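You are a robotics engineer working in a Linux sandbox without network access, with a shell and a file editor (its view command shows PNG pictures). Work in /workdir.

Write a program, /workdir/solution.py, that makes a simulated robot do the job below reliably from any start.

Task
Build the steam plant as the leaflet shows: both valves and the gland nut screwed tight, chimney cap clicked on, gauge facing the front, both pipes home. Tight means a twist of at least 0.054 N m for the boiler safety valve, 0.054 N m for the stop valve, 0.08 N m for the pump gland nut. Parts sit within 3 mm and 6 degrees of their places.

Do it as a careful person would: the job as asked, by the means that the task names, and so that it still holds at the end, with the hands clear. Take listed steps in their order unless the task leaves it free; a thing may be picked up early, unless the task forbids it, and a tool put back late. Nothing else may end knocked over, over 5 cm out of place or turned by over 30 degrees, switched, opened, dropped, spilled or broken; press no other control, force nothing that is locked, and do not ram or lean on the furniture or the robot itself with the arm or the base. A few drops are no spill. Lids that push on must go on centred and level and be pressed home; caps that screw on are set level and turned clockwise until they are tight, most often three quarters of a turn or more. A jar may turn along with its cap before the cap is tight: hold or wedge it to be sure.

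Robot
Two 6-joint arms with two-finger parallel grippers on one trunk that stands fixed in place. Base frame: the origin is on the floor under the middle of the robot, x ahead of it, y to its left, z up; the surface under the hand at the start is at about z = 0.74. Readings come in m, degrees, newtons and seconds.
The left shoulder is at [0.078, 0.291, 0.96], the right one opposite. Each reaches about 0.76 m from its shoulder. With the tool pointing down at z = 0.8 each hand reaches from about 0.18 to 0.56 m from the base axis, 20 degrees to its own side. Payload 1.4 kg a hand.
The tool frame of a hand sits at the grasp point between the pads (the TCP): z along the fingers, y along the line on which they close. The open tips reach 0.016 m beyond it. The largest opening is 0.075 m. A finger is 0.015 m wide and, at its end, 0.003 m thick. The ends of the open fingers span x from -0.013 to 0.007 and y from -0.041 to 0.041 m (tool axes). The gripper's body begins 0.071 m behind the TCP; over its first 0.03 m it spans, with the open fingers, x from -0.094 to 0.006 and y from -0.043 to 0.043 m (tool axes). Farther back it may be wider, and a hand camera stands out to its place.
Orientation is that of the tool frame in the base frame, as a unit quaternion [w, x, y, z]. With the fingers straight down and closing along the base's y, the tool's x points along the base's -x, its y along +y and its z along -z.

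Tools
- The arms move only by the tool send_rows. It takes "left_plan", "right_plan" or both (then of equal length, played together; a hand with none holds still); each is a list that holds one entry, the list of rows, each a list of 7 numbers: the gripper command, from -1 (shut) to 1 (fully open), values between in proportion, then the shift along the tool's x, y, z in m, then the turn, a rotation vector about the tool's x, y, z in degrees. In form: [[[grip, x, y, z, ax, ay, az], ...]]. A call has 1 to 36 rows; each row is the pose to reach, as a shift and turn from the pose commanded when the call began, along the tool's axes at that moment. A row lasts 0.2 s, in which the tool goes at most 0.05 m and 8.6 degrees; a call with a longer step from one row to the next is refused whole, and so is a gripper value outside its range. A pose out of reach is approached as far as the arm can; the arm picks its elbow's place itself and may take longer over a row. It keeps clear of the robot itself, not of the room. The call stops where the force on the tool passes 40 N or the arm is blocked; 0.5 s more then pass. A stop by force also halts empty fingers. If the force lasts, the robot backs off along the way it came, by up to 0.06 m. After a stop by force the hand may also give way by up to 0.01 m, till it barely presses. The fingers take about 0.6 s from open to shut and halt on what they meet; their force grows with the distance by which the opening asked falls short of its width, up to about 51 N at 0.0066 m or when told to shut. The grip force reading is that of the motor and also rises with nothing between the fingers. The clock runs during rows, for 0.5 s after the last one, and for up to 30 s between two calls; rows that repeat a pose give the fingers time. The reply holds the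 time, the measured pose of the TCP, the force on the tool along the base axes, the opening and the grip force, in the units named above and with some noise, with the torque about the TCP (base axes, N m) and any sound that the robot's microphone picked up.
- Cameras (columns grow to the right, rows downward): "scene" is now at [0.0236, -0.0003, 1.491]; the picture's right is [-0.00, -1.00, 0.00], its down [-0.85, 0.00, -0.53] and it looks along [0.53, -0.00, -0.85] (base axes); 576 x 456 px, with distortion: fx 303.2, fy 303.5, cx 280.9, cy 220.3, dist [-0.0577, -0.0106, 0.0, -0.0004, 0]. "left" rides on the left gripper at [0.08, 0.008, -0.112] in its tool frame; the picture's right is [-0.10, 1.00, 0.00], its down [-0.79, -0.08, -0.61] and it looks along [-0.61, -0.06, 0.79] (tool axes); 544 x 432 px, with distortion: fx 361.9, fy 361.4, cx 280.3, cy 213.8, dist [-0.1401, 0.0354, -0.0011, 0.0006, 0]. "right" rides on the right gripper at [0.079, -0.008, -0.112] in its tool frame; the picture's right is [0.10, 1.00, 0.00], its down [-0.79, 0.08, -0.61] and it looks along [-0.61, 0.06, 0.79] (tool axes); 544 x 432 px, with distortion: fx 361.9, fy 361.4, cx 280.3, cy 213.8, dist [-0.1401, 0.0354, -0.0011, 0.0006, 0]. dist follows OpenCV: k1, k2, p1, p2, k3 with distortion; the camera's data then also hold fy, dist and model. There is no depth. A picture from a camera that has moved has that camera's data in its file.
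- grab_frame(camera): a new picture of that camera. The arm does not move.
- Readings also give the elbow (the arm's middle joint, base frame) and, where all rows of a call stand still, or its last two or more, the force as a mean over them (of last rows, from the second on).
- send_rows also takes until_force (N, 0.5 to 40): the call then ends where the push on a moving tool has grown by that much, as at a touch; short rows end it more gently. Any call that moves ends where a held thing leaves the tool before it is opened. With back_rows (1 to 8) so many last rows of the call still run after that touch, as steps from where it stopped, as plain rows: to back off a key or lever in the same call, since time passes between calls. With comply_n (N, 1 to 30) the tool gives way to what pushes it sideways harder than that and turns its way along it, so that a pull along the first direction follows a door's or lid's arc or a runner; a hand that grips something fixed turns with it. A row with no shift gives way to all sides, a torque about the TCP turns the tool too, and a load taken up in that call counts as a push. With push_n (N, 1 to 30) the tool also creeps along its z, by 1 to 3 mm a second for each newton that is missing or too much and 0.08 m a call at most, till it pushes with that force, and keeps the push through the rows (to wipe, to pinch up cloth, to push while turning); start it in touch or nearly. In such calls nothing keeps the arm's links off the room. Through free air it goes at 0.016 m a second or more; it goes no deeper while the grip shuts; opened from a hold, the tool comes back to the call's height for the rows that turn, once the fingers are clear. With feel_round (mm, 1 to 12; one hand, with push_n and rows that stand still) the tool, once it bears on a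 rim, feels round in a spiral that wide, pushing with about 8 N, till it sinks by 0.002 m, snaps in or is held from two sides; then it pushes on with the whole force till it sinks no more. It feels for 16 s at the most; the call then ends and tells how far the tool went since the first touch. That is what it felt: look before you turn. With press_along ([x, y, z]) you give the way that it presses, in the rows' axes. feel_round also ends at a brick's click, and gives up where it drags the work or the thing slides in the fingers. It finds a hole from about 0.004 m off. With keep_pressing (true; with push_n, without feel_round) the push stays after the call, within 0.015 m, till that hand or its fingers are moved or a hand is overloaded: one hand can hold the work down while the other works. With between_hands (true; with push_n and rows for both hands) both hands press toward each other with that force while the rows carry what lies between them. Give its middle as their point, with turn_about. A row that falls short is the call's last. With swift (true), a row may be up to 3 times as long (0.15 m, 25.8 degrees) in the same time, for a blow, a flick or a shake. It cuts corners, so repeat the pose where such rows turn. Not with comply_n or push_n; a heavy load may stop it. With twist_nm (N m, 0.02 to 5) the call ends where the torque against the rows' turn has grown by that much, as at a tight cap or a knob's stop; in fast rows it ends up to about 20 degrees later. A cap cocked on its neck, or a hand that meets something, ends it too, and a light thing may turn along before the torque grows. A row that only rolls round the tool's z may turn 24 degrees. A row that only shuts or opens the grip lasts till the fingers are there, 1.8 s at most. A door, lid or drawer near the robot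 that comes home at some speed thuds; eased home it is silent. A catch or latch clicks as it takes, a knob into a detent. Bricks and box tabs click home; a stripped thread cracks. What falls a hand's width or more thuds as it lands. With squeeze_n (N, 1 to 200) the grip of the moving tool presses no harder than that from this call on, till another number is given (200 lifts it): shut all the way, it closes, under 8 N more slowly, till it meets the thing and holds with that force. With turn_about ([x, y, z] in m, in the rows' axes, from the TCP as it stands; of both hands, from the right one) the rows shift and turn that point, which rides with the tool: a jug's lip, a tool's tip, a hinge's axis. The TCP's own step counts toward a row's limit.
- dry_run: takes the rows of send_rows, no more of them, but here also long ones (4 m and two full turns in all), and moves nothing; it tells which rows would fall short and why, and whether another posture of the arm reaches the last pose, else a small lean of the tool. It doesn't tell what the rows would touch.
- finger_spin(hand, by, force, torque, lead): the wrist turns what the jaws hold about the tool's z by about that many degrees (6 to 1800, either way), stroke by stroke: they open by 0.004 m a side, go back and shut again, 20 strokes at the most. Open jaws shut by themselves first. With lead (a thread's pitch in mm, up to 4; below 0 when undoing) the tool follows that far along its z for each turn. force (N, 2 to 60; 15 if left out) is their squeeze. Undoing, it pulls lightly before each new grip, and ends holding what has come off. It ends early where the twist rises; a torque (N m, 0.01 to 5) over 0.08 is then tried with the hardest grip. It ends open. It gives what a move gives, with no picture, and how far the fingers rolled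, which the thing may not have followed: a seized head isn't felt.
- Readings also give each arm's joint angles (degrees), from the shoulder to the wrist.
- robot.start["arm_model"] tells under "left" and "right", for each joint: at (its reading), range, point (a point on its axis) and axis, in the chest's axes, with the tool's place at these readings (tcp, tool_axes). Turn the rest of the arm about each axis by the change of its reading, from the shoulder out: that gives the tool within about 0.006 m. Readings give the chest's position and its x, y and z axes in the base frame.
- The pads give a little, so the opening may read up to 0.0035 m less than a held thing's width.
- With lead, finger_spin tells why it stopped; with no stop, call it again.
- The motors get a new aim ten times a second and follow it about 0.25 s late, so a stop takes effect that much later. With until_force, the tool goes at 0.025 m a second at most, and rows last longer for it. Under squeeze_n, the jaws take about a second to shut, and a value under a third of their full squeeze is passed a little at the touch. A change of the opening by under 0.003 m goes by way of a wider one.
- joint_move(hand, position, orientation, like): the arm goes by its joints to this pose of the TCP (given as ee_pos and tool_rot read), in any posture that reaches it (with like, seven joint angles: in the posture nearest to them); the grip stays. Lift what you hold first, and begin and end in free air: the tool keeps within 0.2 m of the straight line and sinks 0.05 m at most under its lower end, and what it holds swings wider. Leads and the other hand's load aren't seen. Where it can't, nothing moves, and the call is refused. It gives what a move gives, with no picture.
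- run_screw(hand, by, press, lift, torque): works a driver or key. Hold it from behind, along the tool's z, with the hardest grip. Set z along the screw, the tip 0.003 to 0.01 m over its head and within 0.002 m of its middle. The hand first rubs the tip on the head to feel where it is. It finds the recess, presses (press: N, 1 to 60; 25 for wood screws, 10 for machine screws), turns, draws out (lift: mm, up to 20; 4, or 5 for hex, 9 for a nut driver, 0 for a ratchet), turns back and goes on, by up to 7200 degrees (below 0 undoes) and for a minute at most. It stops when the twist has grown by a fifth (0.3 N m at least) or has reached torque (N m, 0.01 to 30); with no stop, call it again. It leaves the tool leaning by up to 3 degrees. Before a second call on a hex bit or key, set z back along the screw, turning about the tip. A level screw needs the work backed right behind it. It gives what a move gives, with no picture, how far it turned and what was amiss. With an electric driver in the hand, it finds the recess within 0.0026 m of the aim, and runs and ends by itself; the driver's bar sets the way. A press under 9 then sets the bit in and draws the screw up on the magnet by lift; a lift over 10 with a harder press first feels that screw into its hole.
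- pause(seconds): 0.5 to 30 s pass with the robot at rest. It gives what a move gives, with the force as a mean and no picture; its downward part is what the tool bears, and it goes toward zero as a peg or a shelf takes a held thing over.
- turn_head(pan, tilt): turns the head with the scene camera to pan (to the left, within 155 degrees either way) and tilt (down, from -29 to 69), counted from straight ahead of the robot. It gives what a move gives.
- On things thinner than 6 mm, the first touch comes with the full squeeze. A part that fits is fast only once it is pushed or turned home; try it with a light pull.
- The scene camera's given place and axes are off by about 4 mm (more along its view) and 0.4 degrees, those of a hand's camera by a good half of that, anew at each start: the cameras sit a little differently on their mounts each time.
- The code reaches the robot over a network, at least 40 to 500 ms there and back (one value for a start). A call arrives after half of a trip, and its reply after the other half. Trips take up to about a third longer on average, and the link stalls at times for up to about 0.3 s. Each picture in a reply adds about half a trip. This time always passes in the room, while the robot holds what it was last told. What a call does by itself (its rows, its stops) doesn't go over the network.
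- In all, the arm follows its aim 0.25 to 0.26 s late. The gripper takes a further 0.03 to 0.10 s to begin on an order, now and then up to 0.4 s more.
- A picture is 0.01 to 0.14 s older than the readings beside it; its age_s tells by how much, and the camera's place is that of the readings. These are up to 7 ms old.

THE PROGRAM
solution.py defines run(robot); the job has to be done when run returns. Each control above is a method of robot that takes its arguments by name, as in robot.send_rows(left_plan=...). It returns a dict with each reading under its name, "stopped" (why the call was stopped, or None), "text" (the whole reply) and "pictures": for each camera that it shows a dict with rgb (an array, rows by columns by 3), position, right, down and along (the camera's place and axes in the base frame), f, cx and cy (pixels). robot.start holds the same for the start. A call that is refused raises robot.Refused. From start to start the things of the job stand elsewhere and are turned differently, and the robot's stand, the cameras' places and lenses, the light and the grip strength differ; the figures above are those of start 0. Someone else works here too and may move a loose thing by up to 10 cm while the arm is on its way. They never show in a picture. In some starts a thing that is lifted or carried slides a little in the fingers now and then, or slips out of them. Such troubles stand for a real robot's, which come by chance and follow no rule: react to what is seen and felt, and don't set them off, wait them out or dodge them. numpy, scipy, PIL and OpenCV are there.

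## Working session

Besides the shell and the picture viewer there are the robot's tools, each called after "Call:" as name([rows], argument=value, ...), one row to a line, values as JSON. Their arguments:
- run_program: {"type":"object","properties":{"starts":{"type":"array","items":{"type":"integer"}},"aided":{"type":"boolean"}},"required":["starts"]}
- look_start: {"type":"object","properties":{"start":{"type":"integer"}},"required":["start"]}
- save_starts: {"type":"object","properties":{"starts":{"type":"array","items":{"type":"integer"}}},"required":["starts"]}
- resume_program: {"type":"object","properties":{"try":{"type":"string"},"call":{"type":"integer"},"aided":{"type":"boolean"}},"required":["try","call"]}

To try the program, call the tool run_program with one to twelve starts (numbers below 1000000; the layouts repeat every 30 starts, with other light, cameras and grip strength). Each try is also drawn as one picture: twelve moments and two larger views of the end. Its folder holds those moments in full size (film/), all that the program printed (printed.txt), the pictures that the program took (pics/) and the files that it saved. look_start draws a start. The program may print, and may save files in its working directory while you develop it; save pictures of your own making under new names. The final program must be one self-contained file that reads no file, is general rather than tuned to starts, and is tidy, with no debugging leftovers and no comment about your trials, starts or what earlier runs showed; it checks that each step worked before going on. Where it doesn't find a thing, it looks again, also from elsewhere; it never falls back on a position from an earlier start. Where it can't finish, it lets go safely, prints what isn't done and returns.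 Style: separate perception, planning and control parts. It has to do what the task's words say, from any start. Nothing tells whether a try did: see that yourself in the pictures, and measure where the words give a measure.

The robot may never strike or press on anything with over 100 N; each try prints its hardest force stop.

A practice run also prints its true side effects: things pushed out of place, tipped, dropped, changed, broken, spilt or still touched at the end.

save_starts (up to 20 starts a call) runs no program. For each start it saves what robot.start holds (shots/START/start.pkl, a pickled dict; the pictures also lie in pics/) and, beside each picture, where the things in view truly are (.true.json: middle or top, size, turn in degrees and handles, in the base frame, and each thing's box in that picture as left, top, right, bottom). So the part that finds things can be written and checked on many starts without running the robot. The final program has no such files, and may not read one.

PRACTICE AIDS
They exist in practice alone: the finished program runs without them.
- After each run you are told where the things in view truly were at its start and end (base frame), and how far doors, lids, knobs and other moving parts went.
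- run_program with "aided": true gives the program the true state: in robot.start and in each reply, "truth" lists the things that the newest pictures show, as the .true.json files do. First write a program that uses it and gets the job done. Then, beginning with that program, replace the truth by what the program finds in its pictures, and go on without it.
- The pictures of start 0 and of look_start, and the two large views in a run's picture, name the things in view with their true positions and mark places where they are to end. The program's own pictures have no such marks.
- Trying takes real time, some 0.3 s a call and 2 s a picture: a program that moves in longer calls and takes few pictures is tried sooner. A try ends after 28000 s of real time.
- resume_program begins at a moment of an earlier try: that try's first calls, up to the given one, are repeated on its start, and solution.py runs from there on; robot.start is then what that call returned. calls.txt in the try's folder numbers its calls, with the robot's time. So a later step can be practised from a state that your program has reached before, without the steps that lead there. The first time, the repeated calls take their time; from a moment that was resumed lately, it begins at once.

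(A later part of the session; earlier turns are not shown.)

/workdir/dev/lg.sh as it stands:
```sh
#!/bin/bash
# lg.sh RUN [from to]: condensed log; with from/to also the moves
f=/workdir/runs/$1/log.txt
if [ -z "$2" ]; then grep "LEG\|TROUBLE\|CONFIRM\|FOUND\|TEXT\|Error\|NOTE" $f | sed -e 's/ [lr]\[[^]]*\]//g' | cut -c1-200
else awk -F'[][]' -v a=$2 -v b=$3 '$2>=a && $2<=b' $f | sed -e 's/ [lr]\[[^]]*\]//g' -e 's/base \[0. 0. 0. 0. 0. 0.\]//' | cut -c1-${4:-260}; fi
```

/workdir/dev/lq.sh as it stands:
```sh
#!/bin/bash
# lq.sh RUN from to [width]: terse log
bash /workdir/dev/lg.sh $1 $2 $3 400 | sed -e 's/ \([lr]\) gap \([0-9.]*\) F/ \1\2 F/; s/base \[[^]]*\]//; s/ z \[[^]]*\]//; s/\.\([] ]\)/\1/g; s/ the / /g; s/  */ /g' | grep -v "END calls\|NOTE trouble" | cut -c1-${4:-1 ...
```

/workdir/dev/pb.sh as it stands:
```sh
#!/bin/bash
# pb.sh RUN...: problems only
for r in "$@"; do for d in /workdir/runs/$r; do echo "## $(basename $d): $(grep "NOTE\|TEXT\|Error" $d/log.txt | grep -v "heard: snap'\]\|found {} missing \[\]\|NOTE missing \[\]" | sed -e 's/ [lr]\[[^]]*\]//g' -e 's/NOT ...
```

Call:
run_program(starts=[1,2,6,8,20,22,23,24,25,26,27,28], aided=true)

```text
start 1: the program ran to its end; ended at 1528 s after 892 calls; force stops 0; side effects: none; picture: runs/028_start1/film.png
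truly, at the start (base frame, m): gas burner middle [0.612, 0.358, 0.749], turned -67.0 degrees; firebox middle [0.415, 0.308, 0.775], turned 87.0 degrees; upright boiler middle [0.62, 0.248, 0.799], turned 12.0 degrees; tall chimney middle [0.64, 0.17, 0.786], turned -95.0 degrees; small boiler gauge middle [0.448, 0.019, 0.776], turned 155.0 degrees; feed pump middle [0.786, -0.255, 0.776], turned -35.0 degrees; pump ram middle [0.486, -0.263, 0.758], turned 92.0 degrees; copper feed tank middle [0.569, -0.349, 0.78], turned -1.0 degrees; water strainer middle [0.358, -0.299, 0.749], turned 91.0 degrees; feed tank lid middle [0.479, -0.42, 0.753], turned 23.0 degrees; wide copper pipe middle [0.435, -0.045, 0.782], turned -90.0 degrees; narrow copper pipe middle [0.435, -0.14, 0.776], turned -90.0 degrees; boiler safety valve middle [0.527, 0.145, 0.757], turned 44.0 degrees; stop valve middle [0.57, 0.17, 0.763], turned -90.0 degrees; copper chimney cap middle [0.449, 0.085, 0.757], turned -134.0 degrees; pump gland nut middle [0.43, -0.225, 0.757], turned -90.0 degrees
truly, at the end (base frame, m): firebox middle [0.57, 0.065, 0.783], turned 90.0 degrees; upright boiler middle [0.57, 0.057, 0.852], turned -91.0 degrees; tall chimney middle [0.57, 0.065, 0.927], turned -104.0 degrees; small boiler gauge middle [0.533, 0.066, 0.897], turned -91.0 degrees; feed pump middle [0.569, -0.041, 0.793], turned -91.0 degrees; pump ram middle [0.569, -0.041, 0.83], turned 137.0 degrees; copper feed tank middle [0.569, -0.12, 0.788], turned -90.0 degrees; feed tank lid middle [0.569, -0.128, 0.821], turned 57.0 degrees; wide copper pipe middle [0.57, 0.003, 0.84], turned -90.0 degrees; narrow copper pipe middle [0.569, -0.078, 0.834], turned -90.0 degrees; boiler safety valve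 middle [0.57, 0.085, 0.909], turned 131.0 degrees; stop valve middle [0.57, 0.046, 0.908], turned -84.0 degrees; copper chimney cap middle [0.57, 0.065, 0.964], turned -134.0 degrees; pump gland nut middle [0.569, -0.041, 0.831], turned -73.0 degrees
failed [] calls 892 pics 185 sim 1528s real 1448s waiting 1213s cpu 120s

start 2: the program ran to its end; ended at 1491 s after 897 calls; force stops 0; side effects: none; picture: runs/028_start2/film.png
truly, at the start (base frame, m): gas burner middle [0.313, -0.035, 0.749], turned 10.0 degrees; firebox middle [0.377, 0.346, 0.775], turned -163.0 degrees; upright boiler middle [0.559, 0.506, 0.775], turned 172.0 degrees; tall chimney middle [0.605, 0.282, 0.786], turned 46.0 degrees; small boiler gauge middle [0.385, 0.135, 0.779], turned -90.0 degrees; feed pump middle [0.565, -0.117, 0.785], turned -64.0 degrees; pump ram middle [0.488, -0.251, 0.758], turned -7.0 degrees; copper feed tank middle [0.601, -0.253, 0.78], turned -45.0 degrees; water strainer middle [0.309, -0.136, 0.762], turned -9.0 degrees; feed tank lid middle [0.425, -0.285, 0.762], turned -42.0 degrees; wide copper pipe middle [0.385, 0.055, 0.782], turned -90.0 degrees; narrow copper pipe middle [0.385, -0.04, 0.776], turned -90.0 degrees; boiler safety valve middle [0.466, 0.302, 0.757], turned -13.0 degrees; stop valve middle [0.52, 0.27, 0.763], turned -90.0 degrees; copper chimney cap middle [0.372, 0.201, 0.757], turned -169.0 degrees; pump gland nut middle [0.386, -0.136, 0.757], turned -76.0 degrees
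truly, at the end (base frame, m): firebox middle [0.52, 0.165, 0.783], turned -90.0 degrees; upright boiler middle [0.52, 0.156, 0.852], turned -90.0 degrees; tall chimney middle [0.52, 0.165, 0.927], turned 40.0 degrees; small boiler gauge middle [0.483, 0.165, 0.897], turned -90.0 degrees; feed pump middle [0.52, 0.059, 0.793], turned -91.0 degrees; pump ram middle [0.52, 0.059, 0.83], turned 126.0 degrees; copper feed tank middle [0.52, -0.021, 0.788], turned -90.0 degrees; feed tank lid middle [0.519, -0.028, 0.821], turned -17.0 degrees; wide copper pipe middle [0.52, 0.103, 0.84], turned -90.0 degrees; narrow copper pipe middle [0.519, 0.022, 0.834], turned -89.0 degrees; boiler safety valve middle [0.52, 0.185, 0.909], turned -36.0 degrees; stop valve middle [0.52, 0.146, 0.908], turned -66.0 degrees; copper chimney cap middle [0.52, 0.165, 0.964], turned -166.0 degrees; pump gland nut middle [0.52, 0.059, 0.831], turned -18.0 degrees
failed [] calls 897 pics 212 sim 1491s real 1565s waiting 1300s cpu 137s

start 6: the program ran to its end; ended at 1256 s after 787 calls; force stops 0; side effects: none; picture: runs/028_start6/film.png
truly, at the start (base frame, m): gas burner middle [0.307, -0.096, 0.749], turned -79.0 degrees; firebox middle [0.431, 0.449, 0.766], turned 56.0 degrees; upright boiler middle [0.498, 0.283, 0.799], turned -82.0 degrees; tall chimney middle [0.59, 0.22, 0.786], turned -95.0 degrees; small boiler gauge middle [0.385, 0.085, 0.779], turned -90.0 degrees; feed pump middle [0.653, 0.013, 0.782], turned 104.0 degrees; copper feed tank middle [0.477, -0.2, 0.78], turned 2.0 degrees; water strainer middle [0.497, -0.308, 0.771], turned -107.0 degrees; feed tank lid middle [0.645, -0.124, 0.76], turned -68.0 degrees; wide copper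 pipe middle [0.385, 0.005, 0.782], turned -90.0 degrees; narrow copper pipe middle [0.385, -0.09, 0.776], turned -90.0 degrees; boiler safety valve middle [0.455, 0.22, 0.767], turned -90.0 degrees; stop valve middle [0.52, 0.22, 0.763], turned -90.0 degrees; copper chimney cap middle [0.385, 0.139, 0.757], turned -179.0 degrees; pump gland nut middle [0.361, -0.182, 0.757], turned -31.0 degrees; steam plant board middle [0.485, 0.02, 0.757], turned -90.0 degrees
truly, at the end (base frame, m): firebox middle [0.52, 0.115, 0.783], turned 89.0 degrees; upright boiler middle [0.52, 0.106, 0.852], turned -91.0 degrees; tall chimney middle [0.52, 0.115, 0.927], turned -105.0 degrees; small boiler gauge middle [0.483, 0.116, 0.897], turned -90.0 degrees; feed pump middle [0.52, 0.009, 0.793], turned 90.0 degrees; pump ram middle [0.52, 0.009, 0.83], turned 109.0 degrees; copper feed tank middle [0.52, -0.071, 0.788], turned -90.0 degrees; feed tank lid middle [0.519, -0.078, 0.821], turned -6.0 degrees; wide copper pipe middle [0.519, 0.053, 0.84], turned -90.0 degrees; narrow copper pipe middle [0.519, -0.028, 0.834], turned -90.0 degrees; boiler safety valve middle [0.52, 0.134, 0.909], turned -98.0 degrees; stop valve middle [0.52, 0.095, 0.908], turned -89.0 degrees; copper chimney cap middle [0.52, 0.115, 0.964], turned -172.0 degrees; pump gland nut middle [0.52, 0.009, 0.831], turned -11.0 degrees
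failed [] calls 787 pics 172 sim 1256s real 1260s waiting 1036s cpu 103s

start 8: the program ran to its end; ended at 1619 s after 950 calls; force stops 0; side effects: none; picture: runs/028_start8/film.png
truly, at the start (base frame, m): gas burner middle [0.33, 0.363, 0.756], turned 18.0 degrees; firebox middle [0.628, 0.442, 0.775], turned 124.0 degrees; upright boiler middle [0.616, 0.598, 0.79], turned 4.0 degrees; tall chimney middle [0.59, 0.37, 0.786], turned -95.0 degrees; small boiler gauge middle [0.442, 0.127, 0.761], turned 97.0 degrees; feed pump middle [0.662, -0.099, 0.781], turned -83.0 degrees; pump ram middle [0.602, 0.115, 0.758], turned 20.0 degrees; copper feed tank middle [0.487, -0.246, 0.771], turned -93.0 degrees; water strainer middle [0.451, -0.134, 0.771], turned 66.0 degrees; feed tank lid middle [0.35, -0.223, 0.753], turned -122.0 degrees; wide copper pipe middle [0.385, 0.155, 0.782], turned -90.0 degrees; narrow copper pipe middle [0.385, 0.06, 0.776], turned -90.0 degrees; boiler safety valve middle [0.455, 0.37, 0.767], turned -90.0 degrees; stop valve middle [0.504, 0.37, 0.763], turned 111.0 degrees; copper chimney cap middle [0.385, 0.3, 0.757], turned -90.0 degrees; pump gland nut middle [0.368, -0.037, 0.757], turned -92.0 degrees
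truly, at the end (base frame, m): firebox middle [0.52, 0.265, 0.783], turned 90.0 degrees; upright boiler middle [0.52, 0.257, 0.852], turned -90.0 degrees; tall chimney middle [0.578, 0.328, 0.763], turned -50.0 degrees; small boiler gauge middle [0.483, 0.266, 0.897], turned -90.0 degrees; feed pump middle [0.519, 0.159, 0.793], turned -90.0 degrees; pump ram middle [0.519, 0.159, 0.83], turned 42.0 degrees; copper feed tank middle [0.519, 0.08, 0.788], turned -90.0 degrees; water strainer middle [0.519, 0.073, 0.783], turned 32.0 degrees; feed tank lid middle [0.393, -0.243, 0.753], turned -100.0 degrees; wide copper pipe middle [0.519, 0.204, 0.84], turned -90.0 degrees; narrow copper pipe middle [0.519, 0.122, 0.834], turned -90.0 degrees; boiler safety valve middle [0.52, 0.285, 0.909], turned -135.0 degrees; stop valve middle [0.52, 0.246, 0.908], turned 82.0 degrees; copper chimney cap middle [0.385, 0.3, 0.757], turned -90.0 degrees; pump gland nut middle [0.519, 0.159, 0.831], turned -56.0 degrees
failed ['chimney', 'cap'] calls 950 pics 252 sim 1619s real 1567s waiting 1262s cpu 178s

start 20: the program ran to its end; ended at 1841 s after 989 calls; force stops 0; side effects: none; picture: runs/028_start20/film.png
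truly, at the start (base frame, m): gas burner middle [0.421, 0.157, 0.754], turned 7.0 degrees; firebox middle [0.451, 0.361, 0.771], turned -1.0 degrees; upright boiler middle [0.677, 0.304, 0.799], turned 172.0 degrees; tall chimney middle [0.69, 0.17, 0.786], turned -95.0 degrees; small boiler gauge middle [0.503, 0.047, 0.776], turned 116.0 degrees; feed pump middle [0.41, -0.065, 0.781], turned -173.0 degrees; pump ram middle [0.555, -0.292, 0.758], turned -43.0 degrees; copper feed tank middle [0.677, -0.406, 0.777], turned 75.0 degrees; water strainer middle [0.444, -0.006, 0.771], turned 14.0 degrees; feed tank lid middle [0.521, -0.398, 0.76], turned -152.0 degrees; wide copper pipe middle [0.485, -0.045, 0.782], turned -90.0 degrees; narrow copper pipe middle [0.485, -0.14, 0.776], turned -90.0 degrees; boiler safety valve middle [0.555, 0.17, 0.767], turned -90.0 degrees; stop valve middle [0.606, 0.18, 0.763], turned -6.0 degrees; copper chimney cap middle [0.485, 0.1, 0.757], turned -90.0 degrees; pump gland nut middle [0.48, -0.225, 0.757], turned -90.0 degrees
truly, at the end (base frame, m): firebox middle [0.619, 0.065, 0.783], turned -90.0 degrees; upright boiler middle [0.619, 0.056, 0.852], turned -90.0 degrees; tall chimney middle [0.62, 0.064, 0.927], turned -91.0 degrees; small boiler gauge middle [0.583, 0.064, 0.897], turned -90.0 degrees; feed pump middle [0.619, -0.042, 0.793], turned 90.0 degrees; pump ram middle [0.62, -0.041, 0.83], turned 108.0 degrees; copper feed tank middle [0.619, -0.121, 0.788], turned -89.0 degrees; feed tank lid middle [0.619, -0.128, 0.821], turned -71.0 degrees; wide copper pipe middle [0.619, 0.002, 0.84], turned -90.0 degrees; narrow copper pipe middle [0.619, -0.078, 0.834], turned -90.0 degrees; boiler safety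 valve middle [0.62, 0.084, 0.909], turned -71.0 degrees; stop valve middle [0.619, 0.045, 0.908], turned -12.0 degrees; copper chimney cap middle [0.62, 0.064, 0.964], turned -76.0 degrees; pump gland nut middle [0.619, -0.042, 0.831], turned -53.0 degrees
failed [] calls 989 pics 199 sim 1841s real 1758s waiting 1499s cpu 126s

start 22: the program ran to its end; ended at 3298 s after 1569 calls; force stops 0; side effects: sp lid is still touched; picture: runs/028_start22/film.png
truly, at the start (base frame, m): gas burner middle [0.684, 0.146, 0.758], turned 120.0 degrees; firebox middle [0.6, 0.468, 0.771], turned 8.0 degrees; upright boiler middle [0.439, 0.378, 0.799], turned 123.0 degrees; tall chimney middle [0.64, 0.27, 0.786], turned -95.0 degrees; small boiler gauge middle [0.448, 0.119, 0.776], turned -17.0 degrees; feed pump middle [0.53, -0.241, 0.785], turned 99.0 degrees; pump ram middle [0.47, -0.022, 0.758], turned 28.0 degrees; copper feed tank middle [0.53, -0.137, 0.78], turned 21.0 degrees; water strainer middle [0.36, -0.32, 0.762], turned -37.0 degrees; feed tank lid middle [0.362, -0.218, 0.754], turned 152.0 degrees; wide copper pipe middle [0.435, 0.055, 0.782], turned -90.0 degrees; narrow copper pipe middle [0.435, -0.04, 0.776], turned -90.0 degrees; boiler safety valve middle [0.505, 0.27, 0.767], turned -90.0 degrees; stop valve middle [0.57, 0.27, 0.763], turned -90.0 degrees; copper chimney cap middle [0.435, 0.2, 0.757], turned -90.0 degrees; pump gland nut middle [0.456, -0.137, 0.757], turned 121.0 degrees
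truly, at the end (base frame, m): firebox middle [0.569, 0.165, 0.783], turned -91.0 degrees; upright boiler middle [0.568, 0.157, 0.852], turned -91.0 degrees; tall chimney middle [0.568, 0.166, 0.927], turned -107.0 degrees; small boiler gauge middle [0.532, 0.166, 0.897], turned -90.0 degrees; feed pump middle [0.5, 0.019, 0.773], turned 115.0 degrees; pump ram middle [0.457, -0.032, 0.758], turned 39.0 degrees; copper feed tank middle [0.57, -0.02, 0.788], turned -90.0 degrees; water strainer middle [0.569, -0.027, 0.783], turned 25.0 degrees; wide copper pipe middle [0.581, 0.092, 0.762], turned 133.0 degrees; narrow copper pipe middle [0.571, 0.028, 0.83], turned -90.0 degrees; boiler safety valve middle [0.569, 0.185, 0.909], turned -95.0 degrees; stop valve middle [0.568, 0.146, 0.908], turned -104.0 degrees; copper chimney cap middle [0.568, 0.166, 0.964], turned -94.0 degrees; pump gland nut middle [0.468, -0.003, 0.763], turned 132.0 degrees
failed ['gland nut', 'lid', 'ram', 'wide pipe', 'narrow pipe'] calls 1569 pics 493 sim 3297s real 2972s waiting 2510s cpu 348s

start 23: the program ran to its end; ended at 1168 s after 754 calls; force stops 0; side effects: none; picture: runs/028_start23/film.png
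truly, at the start (base frame, m): gas burner middle [0.312, 0.115, 0.749], turned 84.0 degrees; firebox middle [0.372, 0.368, 0.775], turned -35.0 degrees; upright boiler middle [0.518, 0.41, 0.794], turned -118.0 degrees; tall chimney middle [0.59, 0.22, 0.786], turned -95.0 degrees; small boiler gauge middle [0.385, 0.085, 0.779], turned -90.0 degrees; feed pump middle [0.523, -0.399, 0.776], turned 7.0 degrees; pump ram middle [0.397, -0.136, 0.758], turned 89.0 degrees; copper feed tank middle [0.631, -0.332, 0.78], turned 39.0 degrees; water strainer middle [0.578, -0.207, 0.771], turned 104.0 degrees; feed tank lid middle [0.406, -0.41, 0.753], turned -25.0 degrees; wide copper pipe middle [0.385, 0.005, 0.782], turned -90.0 degrees; narrow copper pipe middle [0.385, -0.09, 0.776], turned -90.0 degrees; boiler safety valve middle [0.455, 0.22, 0.767], turned -90.0 degrees; stop valve middle [0.517, 0.236, 0.763], turned 126.0 degrees; copper chimney cap middle [0.385, 0.15, 0.757], turned -90.0 degrees; pump gland nut middle [0.38, -0.175, 0.757], turned -90.0 degrees
truly, at the end (base frame, m): firebox middle [0.52, 0.115, 0.783], turned -90.0 degrees; upright boiler middle [0.52, 0.106, 0.852], turned -90.0 degrees; tall chimney middle [0.519, 0.115, 0.927], turned -109.0 degrees; small boiler gauge middle [0.483, 0.115, 0.897], turned -91.0 degrees; feed pump middle [0.519, 0.009, 0.793], turned 89.0 degrees; pump ram middle [0.52, 0.009, 0.83], turned 122.0 degrees; copper feed tank middle [0.519, -0.071, 0.788], turned -89.0 degrees; feed tank lid middle [0.519, -0.078, 0.821], turned 26.0 degrees; wide copper pipe middle [0.52, 0.053, 0.84], turned -90.0 degrees; narrow copper pipe middle [0.519, -0.029, 0.834], turned -90.0 degrees; boiler safety valve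 middle [0.52, 0.134, 0.909], turned -126.0 degrees; stop valve middle [0.52, 0.095, 0.908], turned -115.0 degrees; copper chimney cap middle [0.519, 0.115, 0.964], turned -77.0 degrees; pump gland nut middle [0.519, 0.009, 0.831], turned -108.0 degrees
failed [] calls 754 pics 187 sim 1168s real 1196s waiting 974s cpu 108s

start 24: the program ran to its end; ended at 1458 s after 759 calls; force stops 0; side effects: none; picture: runs/028_start24/film.png
truly, at the start (base frame, m): gas burner middle [0.277, 0.284, 0.755], turned 106.0 degrees; firebox middle [0.329, 0.446, 0.772], turned 45.0 degrees; upright boiler middle [0.518, 0.416, 0.799], turned 175.0 degrees; tall chimney middle [0.54, 0.27, 0.786], turned -95.0 degrees; small boiler gauge middle [0.335, 0.135, 0.779], turned -90.0 degrees; feed pump middle [0.42, -0.367, 0.776], turned 96.0 degrees; pump ram middle [0.603, 0.032, 0.749], turned 6.0 degrees; copper feed tank middle [0.543, -0.322, 0.771], turned -39.0 degrees; water strainer middle [0.549, -0.002, 0.771], turned -53.0 degrees; feed tank lid middle [0.299, -0.379, 0.753], turned 143.0 degrees; wide copper pipe middle [0.335, 0.055, 0.782], turned -90.0 degrees; narrow copper pipe middle [0.335, -0.04, 0.776], turned -90.0 degrees; boiler safety valve middle [0.416, 0.304, 0.757], turned 179.0 degrees; stop valve middle [0.47, 0.27, 0.763], turned -90.0 degrees; copper chimney cap middle [0.335, 0.2, 0.757], turned -90.0 degrees; pump gland nut middle [0.314, -0.139, 0.757], turned 40.0 degrees
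truly, at the end (base frame, m): firebox middle [0.469, 0.165, 0.783], turned 89.0 degrees; upright boiler middle [0.469, 0.157, 0.852], turned -91.0 degrees; tall chimney middle [0.469, 0.165, 0.927], turned -104.0 degrees; small boiler gauge middle [0.432, 0.166, 0.897], turned -91.0 degrees; feed pump middle [0.469, 0.059, 0.793], turned 89.0 degrees; pump ram middle [0.469, 0.059, 0.83], turned 44.0 degrees; copper feed tank middle [0.469, -0.02, 0.788], turned -90.0 degrees; feed tank lid middle [0.469, -0.027, 0.821], turned -134.0 degrees; wide copper pipe middle [0.469, 0.104, 0.84], turned -89.0 degrees; narrow copper pipe middle [0.469, 0.023, 0.834], turned -90.0 degrees; boiler safety valve middle [0.469, 0.185, 0.909], turned 143.0 degrees; stop valve middle [0.469, 0.146, 0.908], turned -72.0 degrees; copper chimney cap middle [0.469, 0.165, 0.964], turned -82.0 degrees; pump gland nut middle [0.469, 0.059, 0.831], turned 100.0 degrees
failed [] calls 759 pics 171 sim 1457s real 1403s waiting 1179s cpu 101s

start 25: the program ran to its end; ended at 1573 s after 919 calls; force stops 0; side effects: none; picture: runs/028_start25/film.png
truly, at the start (base frame, m): gas burner middle [0.273, 0.233, 0.754], turned -113.0 degrees; firebox middle [0.364, 0.469, 0.775], turned -116.0 degrees; upright boiler middle [0.558, 0.443, 0.799], turned 122.0 degrees; tall chimney middle [0.54, 0.32, 0.786], turned -95.0 degrees; small boiler gauge middle [0.335, 0.185, 0.779], turned -90.0 degrees; feed pump middle [0.606, -0.156, 0.782], turned -90.0 degrees; pump ram middle [0.293, -0.13, 0.755], turned -72.0 degrees; copper feed tank middle [0.398, -0.334, 0.771], turned 165.0 degrees; water strainer middle [0.549, -0.266, 0.762], turned 167.0 degrees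; feed tank lid middle [0.27, -0.267, 0.753], turned 169.0 degrees; wide copper pipe middle [0.335, 0.105, 0.782], turned -90.0 degrees; narrow copper pipe middle [0.335, 0.01, 0.776], turned -90.0 degrees; boiler safety valve middle [0.395, 0.355, 0.757], turned -168.0 degrees; stop valve middle [0.47, 0.32, 0.763], turned -90.0 degrees; copper chimney cap middle [0.343, 0.264, 0.757], turned -116.0 degrees; pump gland nut middle [0.33, -0.075, 0.757], turned -90.0 degrees
truly, at the end (base frame, m): firebox middle [0.469, 0.215, 0.783], turned -91.0 degrees; upright boiler middle [0.468, 0.206, 0.852], turned -91.0 degrees; tall chimney middle [0.469, 0.215, 0.927], turned -105.0 degrees; small boiler gauge middle [0.432, 0.215, 0.897], turned -90.0 degrees; feed pump middle [0.469, 0.109, 0.793], turned -89.0 degrees; pump ram middle [0.469, 0.109, 0.83], turned 149.0 degrees; copper feed tank middle [0.469, 0.03, 0.788], turned -90.0 degrees; feed tank lid middle [0.469, 0.023, 0.821], turned 155.0 degrees; wide copper pipe middle [0.469, 0.153, 0.84], turned -90.0 degrees; narrow copper pipe middle [0.469, 0.073, 0.834], turned -90.0 degrees; boiler safety valve middle [0.469, 0.234, 0.909], turned 31.0 degrees; stop valve middle [0.469, 0.195, 0.908], turned -108.0 degrees; copper chimney cap middle [0.469, 0.215, 0.964], turned -114.0 degrees; pump gland nut middle [0.469, 0.109, 0.831], turned -38.0 degrees
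failed [] calls 919 pics 214 sim 1572s real 1565s waiting 1328s cpu 127s

start 26: the program ran to its end; ended at 1437 s after 833 calls; force stops 0; side effects: none; picture: runs/028_start26/film.png
truly, at the start (base frame, m): gas burner middle [0.496, 0.512, 0.749], turned -13.0 degrees; firebox middle [0.373, 0.267, 0.775], turned -102.0 degrees; upright boiler middle [0.605, 0.359, 0.799], turned 176.0 degrees; tall chimney middle [0.59, 0.27, 0.786], turned -95.0 degrees; small boiler gauge middle [0.385, 0.135, 0.779], turned -90.0 degrees; feed pump middle [0.494, -0.212, 0.785], turned 106.0 degrees; pump ram middle [0.645, -0.17, 0.783], turned -52.0 degrees; copper feed tank middle [0.597, -0.321, 0.775], turned 141.0 degrees; water strainer middle [0.592, -0.217, 0.771], turned 84.0 degrees; feed tank lid middle [0.337, -0.18, 0.762], turned 0.0 degrees; wide copper pipe middle [0.385, 0.055, 0.782], turned -90.0 degrees; narrow copper pipe middle [0.385, -0.04, 0.776], turned -90.0 degrees; boiler safety valve middle [0.455, 0.27, 0.767], turned -90.0 degrees; stop valve middle [0.518, 0.281, 0.763], turned -61.0 degrees; copper chimney cap middle [0.385, 0.2, 0.757], turned -90.0 degrees; pump gland nut middle [0.361, -0.11, 0.757], turned 110.0 degrees
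truly, at the end (base frame, m): firebox middle [0.52, 0.165, 0.783], turned -90.0 degrees; upright boiler middle [0.52, 0.156, 0.852], turned -90.0 degrees; tall chimney middle [0.52, 0.165, 0.927], turned -112.0 degrees; small boiler gauge middle [0.483, 0.165, 0.897], turned -89.0 degrees; feed pump middle [0.52, 0.059, 0.793], turned 89.0 degrees; pump ram middle [0.52, 0.059, 0.83], turned -16.0 degrees; copper feed tank middle [0.52, -0.021, 0.788], turned -90.0 degrees; feed tank lid middle [0.52, -0.028, 0.821], turned 3.0 degrees; wide copper pipe middle [0.52, 0.103, 0.84], turned -90.0 degrees; narrow copper pipe middle [0.52, 0.021, 0.834], turned -90.0 degrees; boiler safety valve middle [0.52, 0.184, 0.909], turned -118.0 degrees; stop valve middle [0.52, 0.145, 0.908], turned 33.0 degrees; copper chimney cap middle [0.52, 0.165, 0.964], turned -94.0 degrees; pump gland nut middle [0.52, 0.059, 0.831], turned 145.0 degrees
failed [] calls 833 pics 200 sim 1437s real 1398s waiting 1157s cpu 121s

start 27: the program ran to its end; ended at 1236 s after 746 calls; force stops 0; side effects: none; picture: runs/028_start27/film.png
truly, at the start (base frame, m): gas burner middle [0.261, 0.357, 0.749], turned 177.0 degrees; firebox middle [0.303, 0.458, 0.775], turned 1.0 degrees; upright boiler middle [0.489, 0.468, 0.799], turned 67.0 degrees; tall chimney middle [0.55, 0.313, 0.786], turned 78.0 degrees; small boiler gauge middle [0.335, 0.185, 0.779], turned -90.0 degrees; feed pump middle [0.516, -0.332, 0.776], turned 83.0 degrees; pump ram middle [0.394, -0.255, 0.783], turned 170.0 degrees; copper feed tank middle [0.42, -0.181, 0.78], turned 172.0 degrees; water strainer middle [0.289, -0.308, 0.762], turned -22.0 degrees; feed tank lid middle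 [0.278, -0.155, 0.761], turned -116.0 degrees; wide copper pipe middle [0.335, 0.105, 0.782], turned -90.0 degrees; narrow copper pipe middle [0.335, 0.01, 0.776], turned -90.0 degrees; boiler safety valve middle [0.405, 0.32, 0.767], turned -90.0 degrees; stop valve middle [0.47, 0.32, 0.763], turned -90.0 degrees; copper chimney cap middle [0.335, 0.25, 0.757], turned -90.0 degrees; pump gland nut middle [0.353, -0.07, 0.757], turned -31.0 degrees
truly, at the end (base frame, m): firebox middle [0.469, 0.215, 0.783], turned -90.0 degrees; upright boiler middle [0.469, 0.207, 0.852], turned -90.0 degrees; tall chimney middle [0.469, 0.215, 0.927], turned 58.0 degrees; small boiler gauge middle [0.432, 0.216, 0.897], turned -90.0 degrees; feed pump middle [0.469, 0.11, 0.793], turned 90.0 degrees; pump ram middle [0.47, 0.11, 0.83], turned -158.0 degrees; copper feed tank middle [0.469, 0.03, 0.788], turned -90.0 degrees; feed tank lid middle [0.469, 0.022, 0.821], turned 16.0 degrees; wide copper pipe middle [0.469, 0.154, 0.84], turned -90.0 degrees; narrow copper pipe middle [0.469, 0.072, 0.834], turned -91.0 degrees; boiler safety valve middle [0.469, 0.235, 0.909], turned -130.0 degrees; stop valve middle [0.469, 0.196, 0.908], turned -143.0 degrees; copper chimney cap middle [0.469, 0.215, 0.964], turned -95.0 degrees; pump gland nut middle [0.469, 0.11, 0.831], turned 22.0 degrees
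failed [] calls 746 pics 166 sim 1236s real 1254s waiting 1047s cpu 97s

start 28: the program ran to its end; ended at 1255 s after 675 calls; force stops 0; side effects: none; picture: runs/028_start28/film.png
truly, at the start (base frame, m): gas burner middle [0.379, 0.109, 0.758], turned 95.0 degrees; firebox middle [0.308, 0.544, 0.773], turned -3.0 degrees; upright boiler middle [0.526, 0.515, 0.799], turned -60.0 degrees; tall chimney middle [0.54, 0.37, 0.786], turned -95.0 degrees; small boiler gauge middle [0.335, 0.235, 0.779], turned -90.0 degrees; feed pump middle [0.265, 0.013, 0.782], turned 100.0 degrees; pump ram middle [0.255, -0.119, 0.783], turned -34.0 degrees; copper feed tank middle [0.597, -0.182, 0.778], turned 179.0 degrees; water strainer middle [0.611, 0.088, 0.749], turned -87.0 degrees; feed tank lid middle [0.453, -0.132, 0.762], turned -115.0 degrees; wide copper pipe middle [0.335, 0.155, 0.782], turned -90.0 degrees; narrow copper pipe middle [0.335, 0.06, 0.776], turned -90.0 degrees; boiler safety valve middle [0.405, 0.37, 0.767], turned -90.0 degrees; stop valve middle [0.457, 0.378, 0.763], turned -7.0 degrees; copper chimney cap middle [0.335, 0.3, 0.757], turned -90.0 degrees; pump gland nut middle [0.33, -0.025, 0.757], turned -90.0 degrees
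truly, at the end (base frame, m): firebox middle [0.47, 0.265, 0.783], turned -91.0 degrees; upright boiler middle [0.469, 0.257, 0.852], turned -91.0 degrees; tall chimney middle [0.47, 0.265, 0.927], turned -101.0 degrees; small boiler gauge middle [0.433, 0.266, 0.897], turned -91.0 degrees; feed pump middle [0.469, 0.16, 0.793], turned 90.0 degrees; pump ram middle [0.469, 0.159, 0.83], turned 11.0 degrees; copper feed tank middle [0.469, 0.08, 0.788], turned -90.0 degrees; water strainer middle [0.611, 0.088, 0.749], turned -87.0 degrees; feed tank lid middle [0.453, -0.132, 0.762], turned -115.0 degrees; wide copper pipe middle [0.47, 0.203, 0.84], turned -90.0 degrees; narrow copper pipe middle [0.469, 0.123, 0.834], turned -90.0 degrees; boiler safety valve middle [0.47, 0.285, 0.909], turned -118.0 degrees; stop valve middle [0.47, 0.246, 0.908], turned -17.0 degrees; copper chimney cap middle [0.47, 0.265, 0.964], turned -74.0 degrees; pump gland nut middle [0.469, 0.16, 0.831], turned -39.0 degrees
failed ['strainer', 'lid'] calls 675 pics 163 sim 1255s real 1232s waiting 995s cpu 102s
```

```bash
cd /workdir; W=1100 bash dev/pb.sh '028_start*'
```

```text
## 028_start1: ; [40] burner lies otherwise than planned; [57] burner has shifted in jaws; [159] reset follow [-0. 0. -0. 4. 0. 0.]; [169] reset follow [0. -1. -0. 1. 0. 0.]; [411] left arm does not reach; [487] reset follow [0. -0. 1. -1. -0. -0.]; [540] reset follow [0. 0. 1. -1. -0. -0.]; [594] strainer lies otherwise than planned; [604] reset follow [0. 1. 0. -0. -0. -0.]; [892] failed []
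## 028_start2: ; [672] ram is not where it was; [722] ram lies otherwise than planned; [723] reset follow [-0. 0. -2. 1. 1. 0.]; [866] narrow pipe has shifted in jaws; [897] failed []
## 028_start20: ; [38] found {'burner': np.float64(0.6)} missing []; [40] burner is not where it was; [136] boiler is not where it was; [189] reset follow [-0. -1. -0. -1. 0. 0.]; [330] reset follow [0. 0. 1. -1. 0. 0.]; [555] TEXT ['heard: snap', 'stopped in row 10 (left hand): arm was blocked; commanded pose is now measured one; [555] reset send [-0. 5. 3. 12. -1. -0.]; [620] reset follow [0. -1. 0. -0. 0. -0.]; [655] strainer is not where it was; [852] reset follow [0. 0. 1. -1. 0. -0.]; [989] failed []
## 028_start22: ; [282] left arm does not reach; [412] TEXT ['stopped in row 1 (left hand): held thing left tool; commanded pose is now measured one']; [412] reset send [-0. -0. 0. 0. 0. 0.]; [413] left arm fell short: stopped in row 1 (left hand): held thing left tool; commanded pose is now measured ; [413] gauge has left jaws x2; [471] reset follow [-0. 1. 0. -0. -0. 0.]; [523] gauge does not go in x2; [581] gauge has shifted in jaws; [683] reset follow [-1. 0. 1. 3. 0. 0.]; [769] reset follow [0. 0. -2. 1. -0. 0.]; [838] TEXT ['stopped in row 12 (left hand): held thing left tool; commanded pose is now measured one']; [838] reset send [0. 1. -1. 2. -1. -1.]; [843] left arm fell short: stopped in row 12 (left hand): held thing left tool; commanded pose is now measured; [846] gland nut is not where it was; [896] gland nut is nowhere to be seen x3; [979] TEXT ['heard: thud', 'stopped in row 9 (right hand): held thing left tool; commanded pose is now measure; [979] reset send [7. 37. -55. 20. 3. 4.]; [983] reset follow [0. 1. 0. 0. -0. -1.]; [988] lid has left jaws; [1038] lid is nowhere to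 be seen x3
## 028_start23: ; [213] stop valve is not where it was; [229] stop valve lies otherwise than planned; [690] wide pipe has shifted in jaws x3; [754] failed []
## 028_start24: ; [626] reset follow [-0. 1. -0. 0. 0. 0.]; [628] ram lies otherwise than planned; [741] reset follow [-0. -0. -1. 1. 0. 0.]; [759] failed []
## 028_start25: ; [40] burner lies otherwise than planned; [97] reset follow [0. 0. 1. -1. 0. -0.]; [138] reset follow [-0. 0. -1. 1. 0. 0.]; [212] stop valve is not where it was; [246] stop valve lies otherwise than planned; [466] TEXT ['stopped in row 9 (right hand): held thing left tool; commanded pose is now measured one']; [466] reset send [19. 6. 5. -3. -13. -16.]; [474] pump has left jaws; [861] wide pipe has shifted in jaws; [919] failed []
## 028_start26: ; [81] firebox has shifted in jaws; [212] reset follow [0. 0. -2. 2. -0. -0.]; [219] stop valve is not where it was; [414] reset follow [-0. -0. -2. 1. -0. 0.]; [421] reset follow [-0. 0. 1. -1. -0. -0.]; [462] TEXT ['stopped in row 10 (right hand): held thing left tool; commanded pose is now measured one']; [462] reset send [14. 25. -32. 18. -10. -19.]; [466] reset follow [0. 1. 0. -1. -0. -1.]; [471] pump has left jaws; [747] ram has shifted in jaws; [833] failed []
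## 028_start27: ; [100] boiler is not where it was; [487] reset follow [0. -1. -0. 0. -0. -0.]; [746] failed []
## 028_start28: ; [40] strainer is not where it was; [108] reset follow [0. -0. -1. 0. -1. -0.]; [332] cap is not where it was; [431] reset follow [0. -0. -1. 1. 0. -0.]; [434] there is no way to take strainer to its seat x3; [675] missing ['strainer', 'lid']; [675] failed ['strainer', 'lid']
## 028_start6: ; [440] pump lies otherwise than planned; [440] there is no way to take pump to its seat; [475] pump lies otherwise than planned; [741] reset follow [-0. -1. -0. 1. 0. 0.]; [787] failed []
## 028_start8: ; [41] TEXT ["left hand out of reach, approached as far as arm can: row 3 (row 3: arm would meet robot's body; s; [41] reset send [-1. 2. 1. -3. 0. 1.]; [42] left arm fell short: out of reach; [112] reset follow [-0. -1. -0. -0. -0. 0.]; [114] TEXT ['stopped in row 17 (left hand): held thing left tool; commanded pose is now measured one']; [114] reset send [-10. -13. 30. -11. -18. -24.]; [122] boiler has left jaws; [365] gauge lies otherwise than planned; [381] gauge has shifted in jaws; [420] chimney is not where it was; [466] there is no way to take chimney to its seat; [469] reset follow [0. 0. 1. -1. -0. -0.]; [479] there is no way to take chimney to its seat x2; [614] gland nut is not where it was; [744] TEXT ['stopped in row 9 (right hand): held thing left tool; commanded pose is now measured one']; [744] reset send [17. 41. -71. 37. -2. -3.]; [752] lid has left jaws; [916] narrow pipe does not go in; [932] reset follow [-0. -1. 0. -0. 0. -0.]; [950] missing ['chimney', 'cap', 'lid']; [950] failed ['chimney', 'cap']
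```

```bash
cd /workdir && bash dev/lq.sh 028_start8 400 482 200 | grep -v "^\[[0-9]*\] [0-9]* [lr][0-9.]* F\[[^]]*\] *$" | tail -32; bash dev/lq.sh 028_start8 742 790 200 | grep "TROUBLE\|CONFIRM\|FOUND\|LEG"; grep "CONFIRM lid" runs/028_start8/log.txt | cut -c1-200
```

```text
[407] 3 l13.2 F[1 0 2] off[-0.1 -0 9.9] rot[0.1 0.1 0] 
[408] 20 l13.2 F[-1 -1 -1] off[-1.5 2.8 2.4] rot[0.8 0.8 0] 
[409] 10 l13.2 F[1 1 4] off[-0.7 2.7 -1.2] rot[0.7 0.2 -0.5] 
[410] 2 l13.2 F[1 1 2] off[-0.5 1.4 0.1] rot[0.4 0.2 -0.4] 
[412] measure gauge q 0.75 in hand [0 -0.1 -0] [0.4 0.7 0.1] [0.52, 0.85] l13.2 F[1 1 2] off[-0.5 1.1 0.2] rot[-0.4 -0.1 -0.3] TRUE [0.482, 0.267, 0.898] yaw -91.0 tilt 2
[413] 2 l13.2 F[-1 -0 0] off[-0.9 1.2 0.2] rot[-0.4 -0.1 -0.3] 
[414] 1 l25.1 F[0 0 -0] tcp-part[0.4 0.4 -1.8] 
[415] 3 l25.1 F[-2 -1 -1] tcp-part[0.4 11.7 27] 
[416] 2 l25.1 F[-4 -1 -2] tcp-part[0.3 22.8 54.7] 
[418] CONFIRM gauge True q 0.76 base q [0.5, 0.85] [0.6 -0.4 0.1 0 -1.5 -0.1] TRUE [0.482, 0.266, 0.897] yaw -91.0 tilt 0
[418] === LEG chimney left final pick 20@16 put 20@-1 width 18 
[419] 14 l30.0 F[5 1 1] tcp-part[-30.5 -7.4 84.7] 
[420] sight chimney q -0.04 moved [-3.2 -9.4 0.9]
[420] TROUBLE chimney is not where it was TRUE [0.578, 0.327, 0.763] yaw -50.0 tilt 82 
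[426] 14 l75.1 F[-3 0 0] tcp-part[-30.8 37.8 72.2] 
[428] 11 l75.1 F[-3 -1 1] tcp-part[-36.9 19.5 -8.1]
[430] 12 l75.1 F[1 2 1] tcp-part[-362.8 144.2 212]
[433] 6 l0.0 F[0 1 1] tcp-part[-332.5 1.8 171.6] 
[435] 9 l0.0 F[-2 2 -0] tcp-part[-342 -242.5 159.6]
[437] 5 l0.0 F[1 -1 1] tcp-part[-281.2 -160.6 191.4]
[439] 5 l0.0 F[-4 0 -2] tcp-part[-142.7 -221.5 169.8]
[441] 12 l0.0 F[1 -0 0] tcp-part[-182.4 -185.9 159.5]
[443] 7 l0.0 F[1 0 -0] tcp-part[-122 21.9 189.6]
[445] 11 l0.0 F[2 2 2] tcp-part[-212.7 137.1 160.3]
[447] 16 l0.0 F[1 1 -0] tcp-part[-361.8 143.1 211.3]
[460] 11 r0.0 F[1 0 1] UNREGISTERED
[466] FOUND chimney [574.95 325.93 763.58] q 0.85 TRUE [0.578, 0.327, 0.763] yaw -50.0 tilt 82 
[469] NOTE reset follow [0 0 1 -1 -0 -0] 
[473] 17 l74.8 F[-5 0 0] tcp-part[-36.6 15.7 67.6] 
[475] 8 l74.8 F[-5 -1 1] tcp-part[-31.5 1.2 -10.2]
[477] 15 l74.8 F[-1 -0 -0] tcp-part[-362.2 142.8 211.1]
[479] FOUND chimney [575.25 325.96 763.34] q 0.84 TRUE [0.578, 0.327, 0.763] yaw -50.0 tilt 82 
[745] TROUBLE in send right arm fell short: stopped in row 9 (right hand): held thing left tool; commanded pose is now measured one 
[748] TROUBLE lid has left jaws TRUE [0.393, -0.243, 0.753] yaw -100.0 tilt 0 
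[768] CONFIRM lid True q 0.48 base q [0.69, 0.67] [-0.2 -0.3 -2.2 -1.1 0.9 0] TRUE [0.393, -0.243, 0.753] yaw -100.0 tilt 0
[768] FOUND lid [516.47 70.08 821.51] q 0.48 TRUE [0.393, -0.243, 0.753] yaw -100.0 tilt 0 
[768] === LEG ram left [0.39 0.41 0.75] pick 24@-30 put 21@45 width 22 
[768] CONFIRM lid True q 0.48 base q [0.69, 0.67] [-0.2 -0.3 -2.2 -1.1 0.9 0.] TRUE [0.393, -0.243, 0.753] yaw -100.0 tilt 0 z [0.74, 0.767] r[-0.5 0.1 0.9]
[944] CONFIRM lid False q 0.43 base q [0.71, 0.81, 0.66, 0.59] [-0.5 0. -2.4 -1.5 -0.9 -0.] TRUE [0.393, -0.243, 0.753] yaw -100.0 tilt 0 z [0.74, 0.767] 
[948] CONFIRM lid False q 0.44 base q [0.72, 0.81, 0.66, 0.59, 0.67, 0.69] [-0.3 0.1 -2.5 -1.4 -1.6 -0.] TRUE [0.393, -0.243, 0.753] yaw -100.0 tilt 0 z [0.74, 0.767] r[-0.4 1.3 0.1]
```

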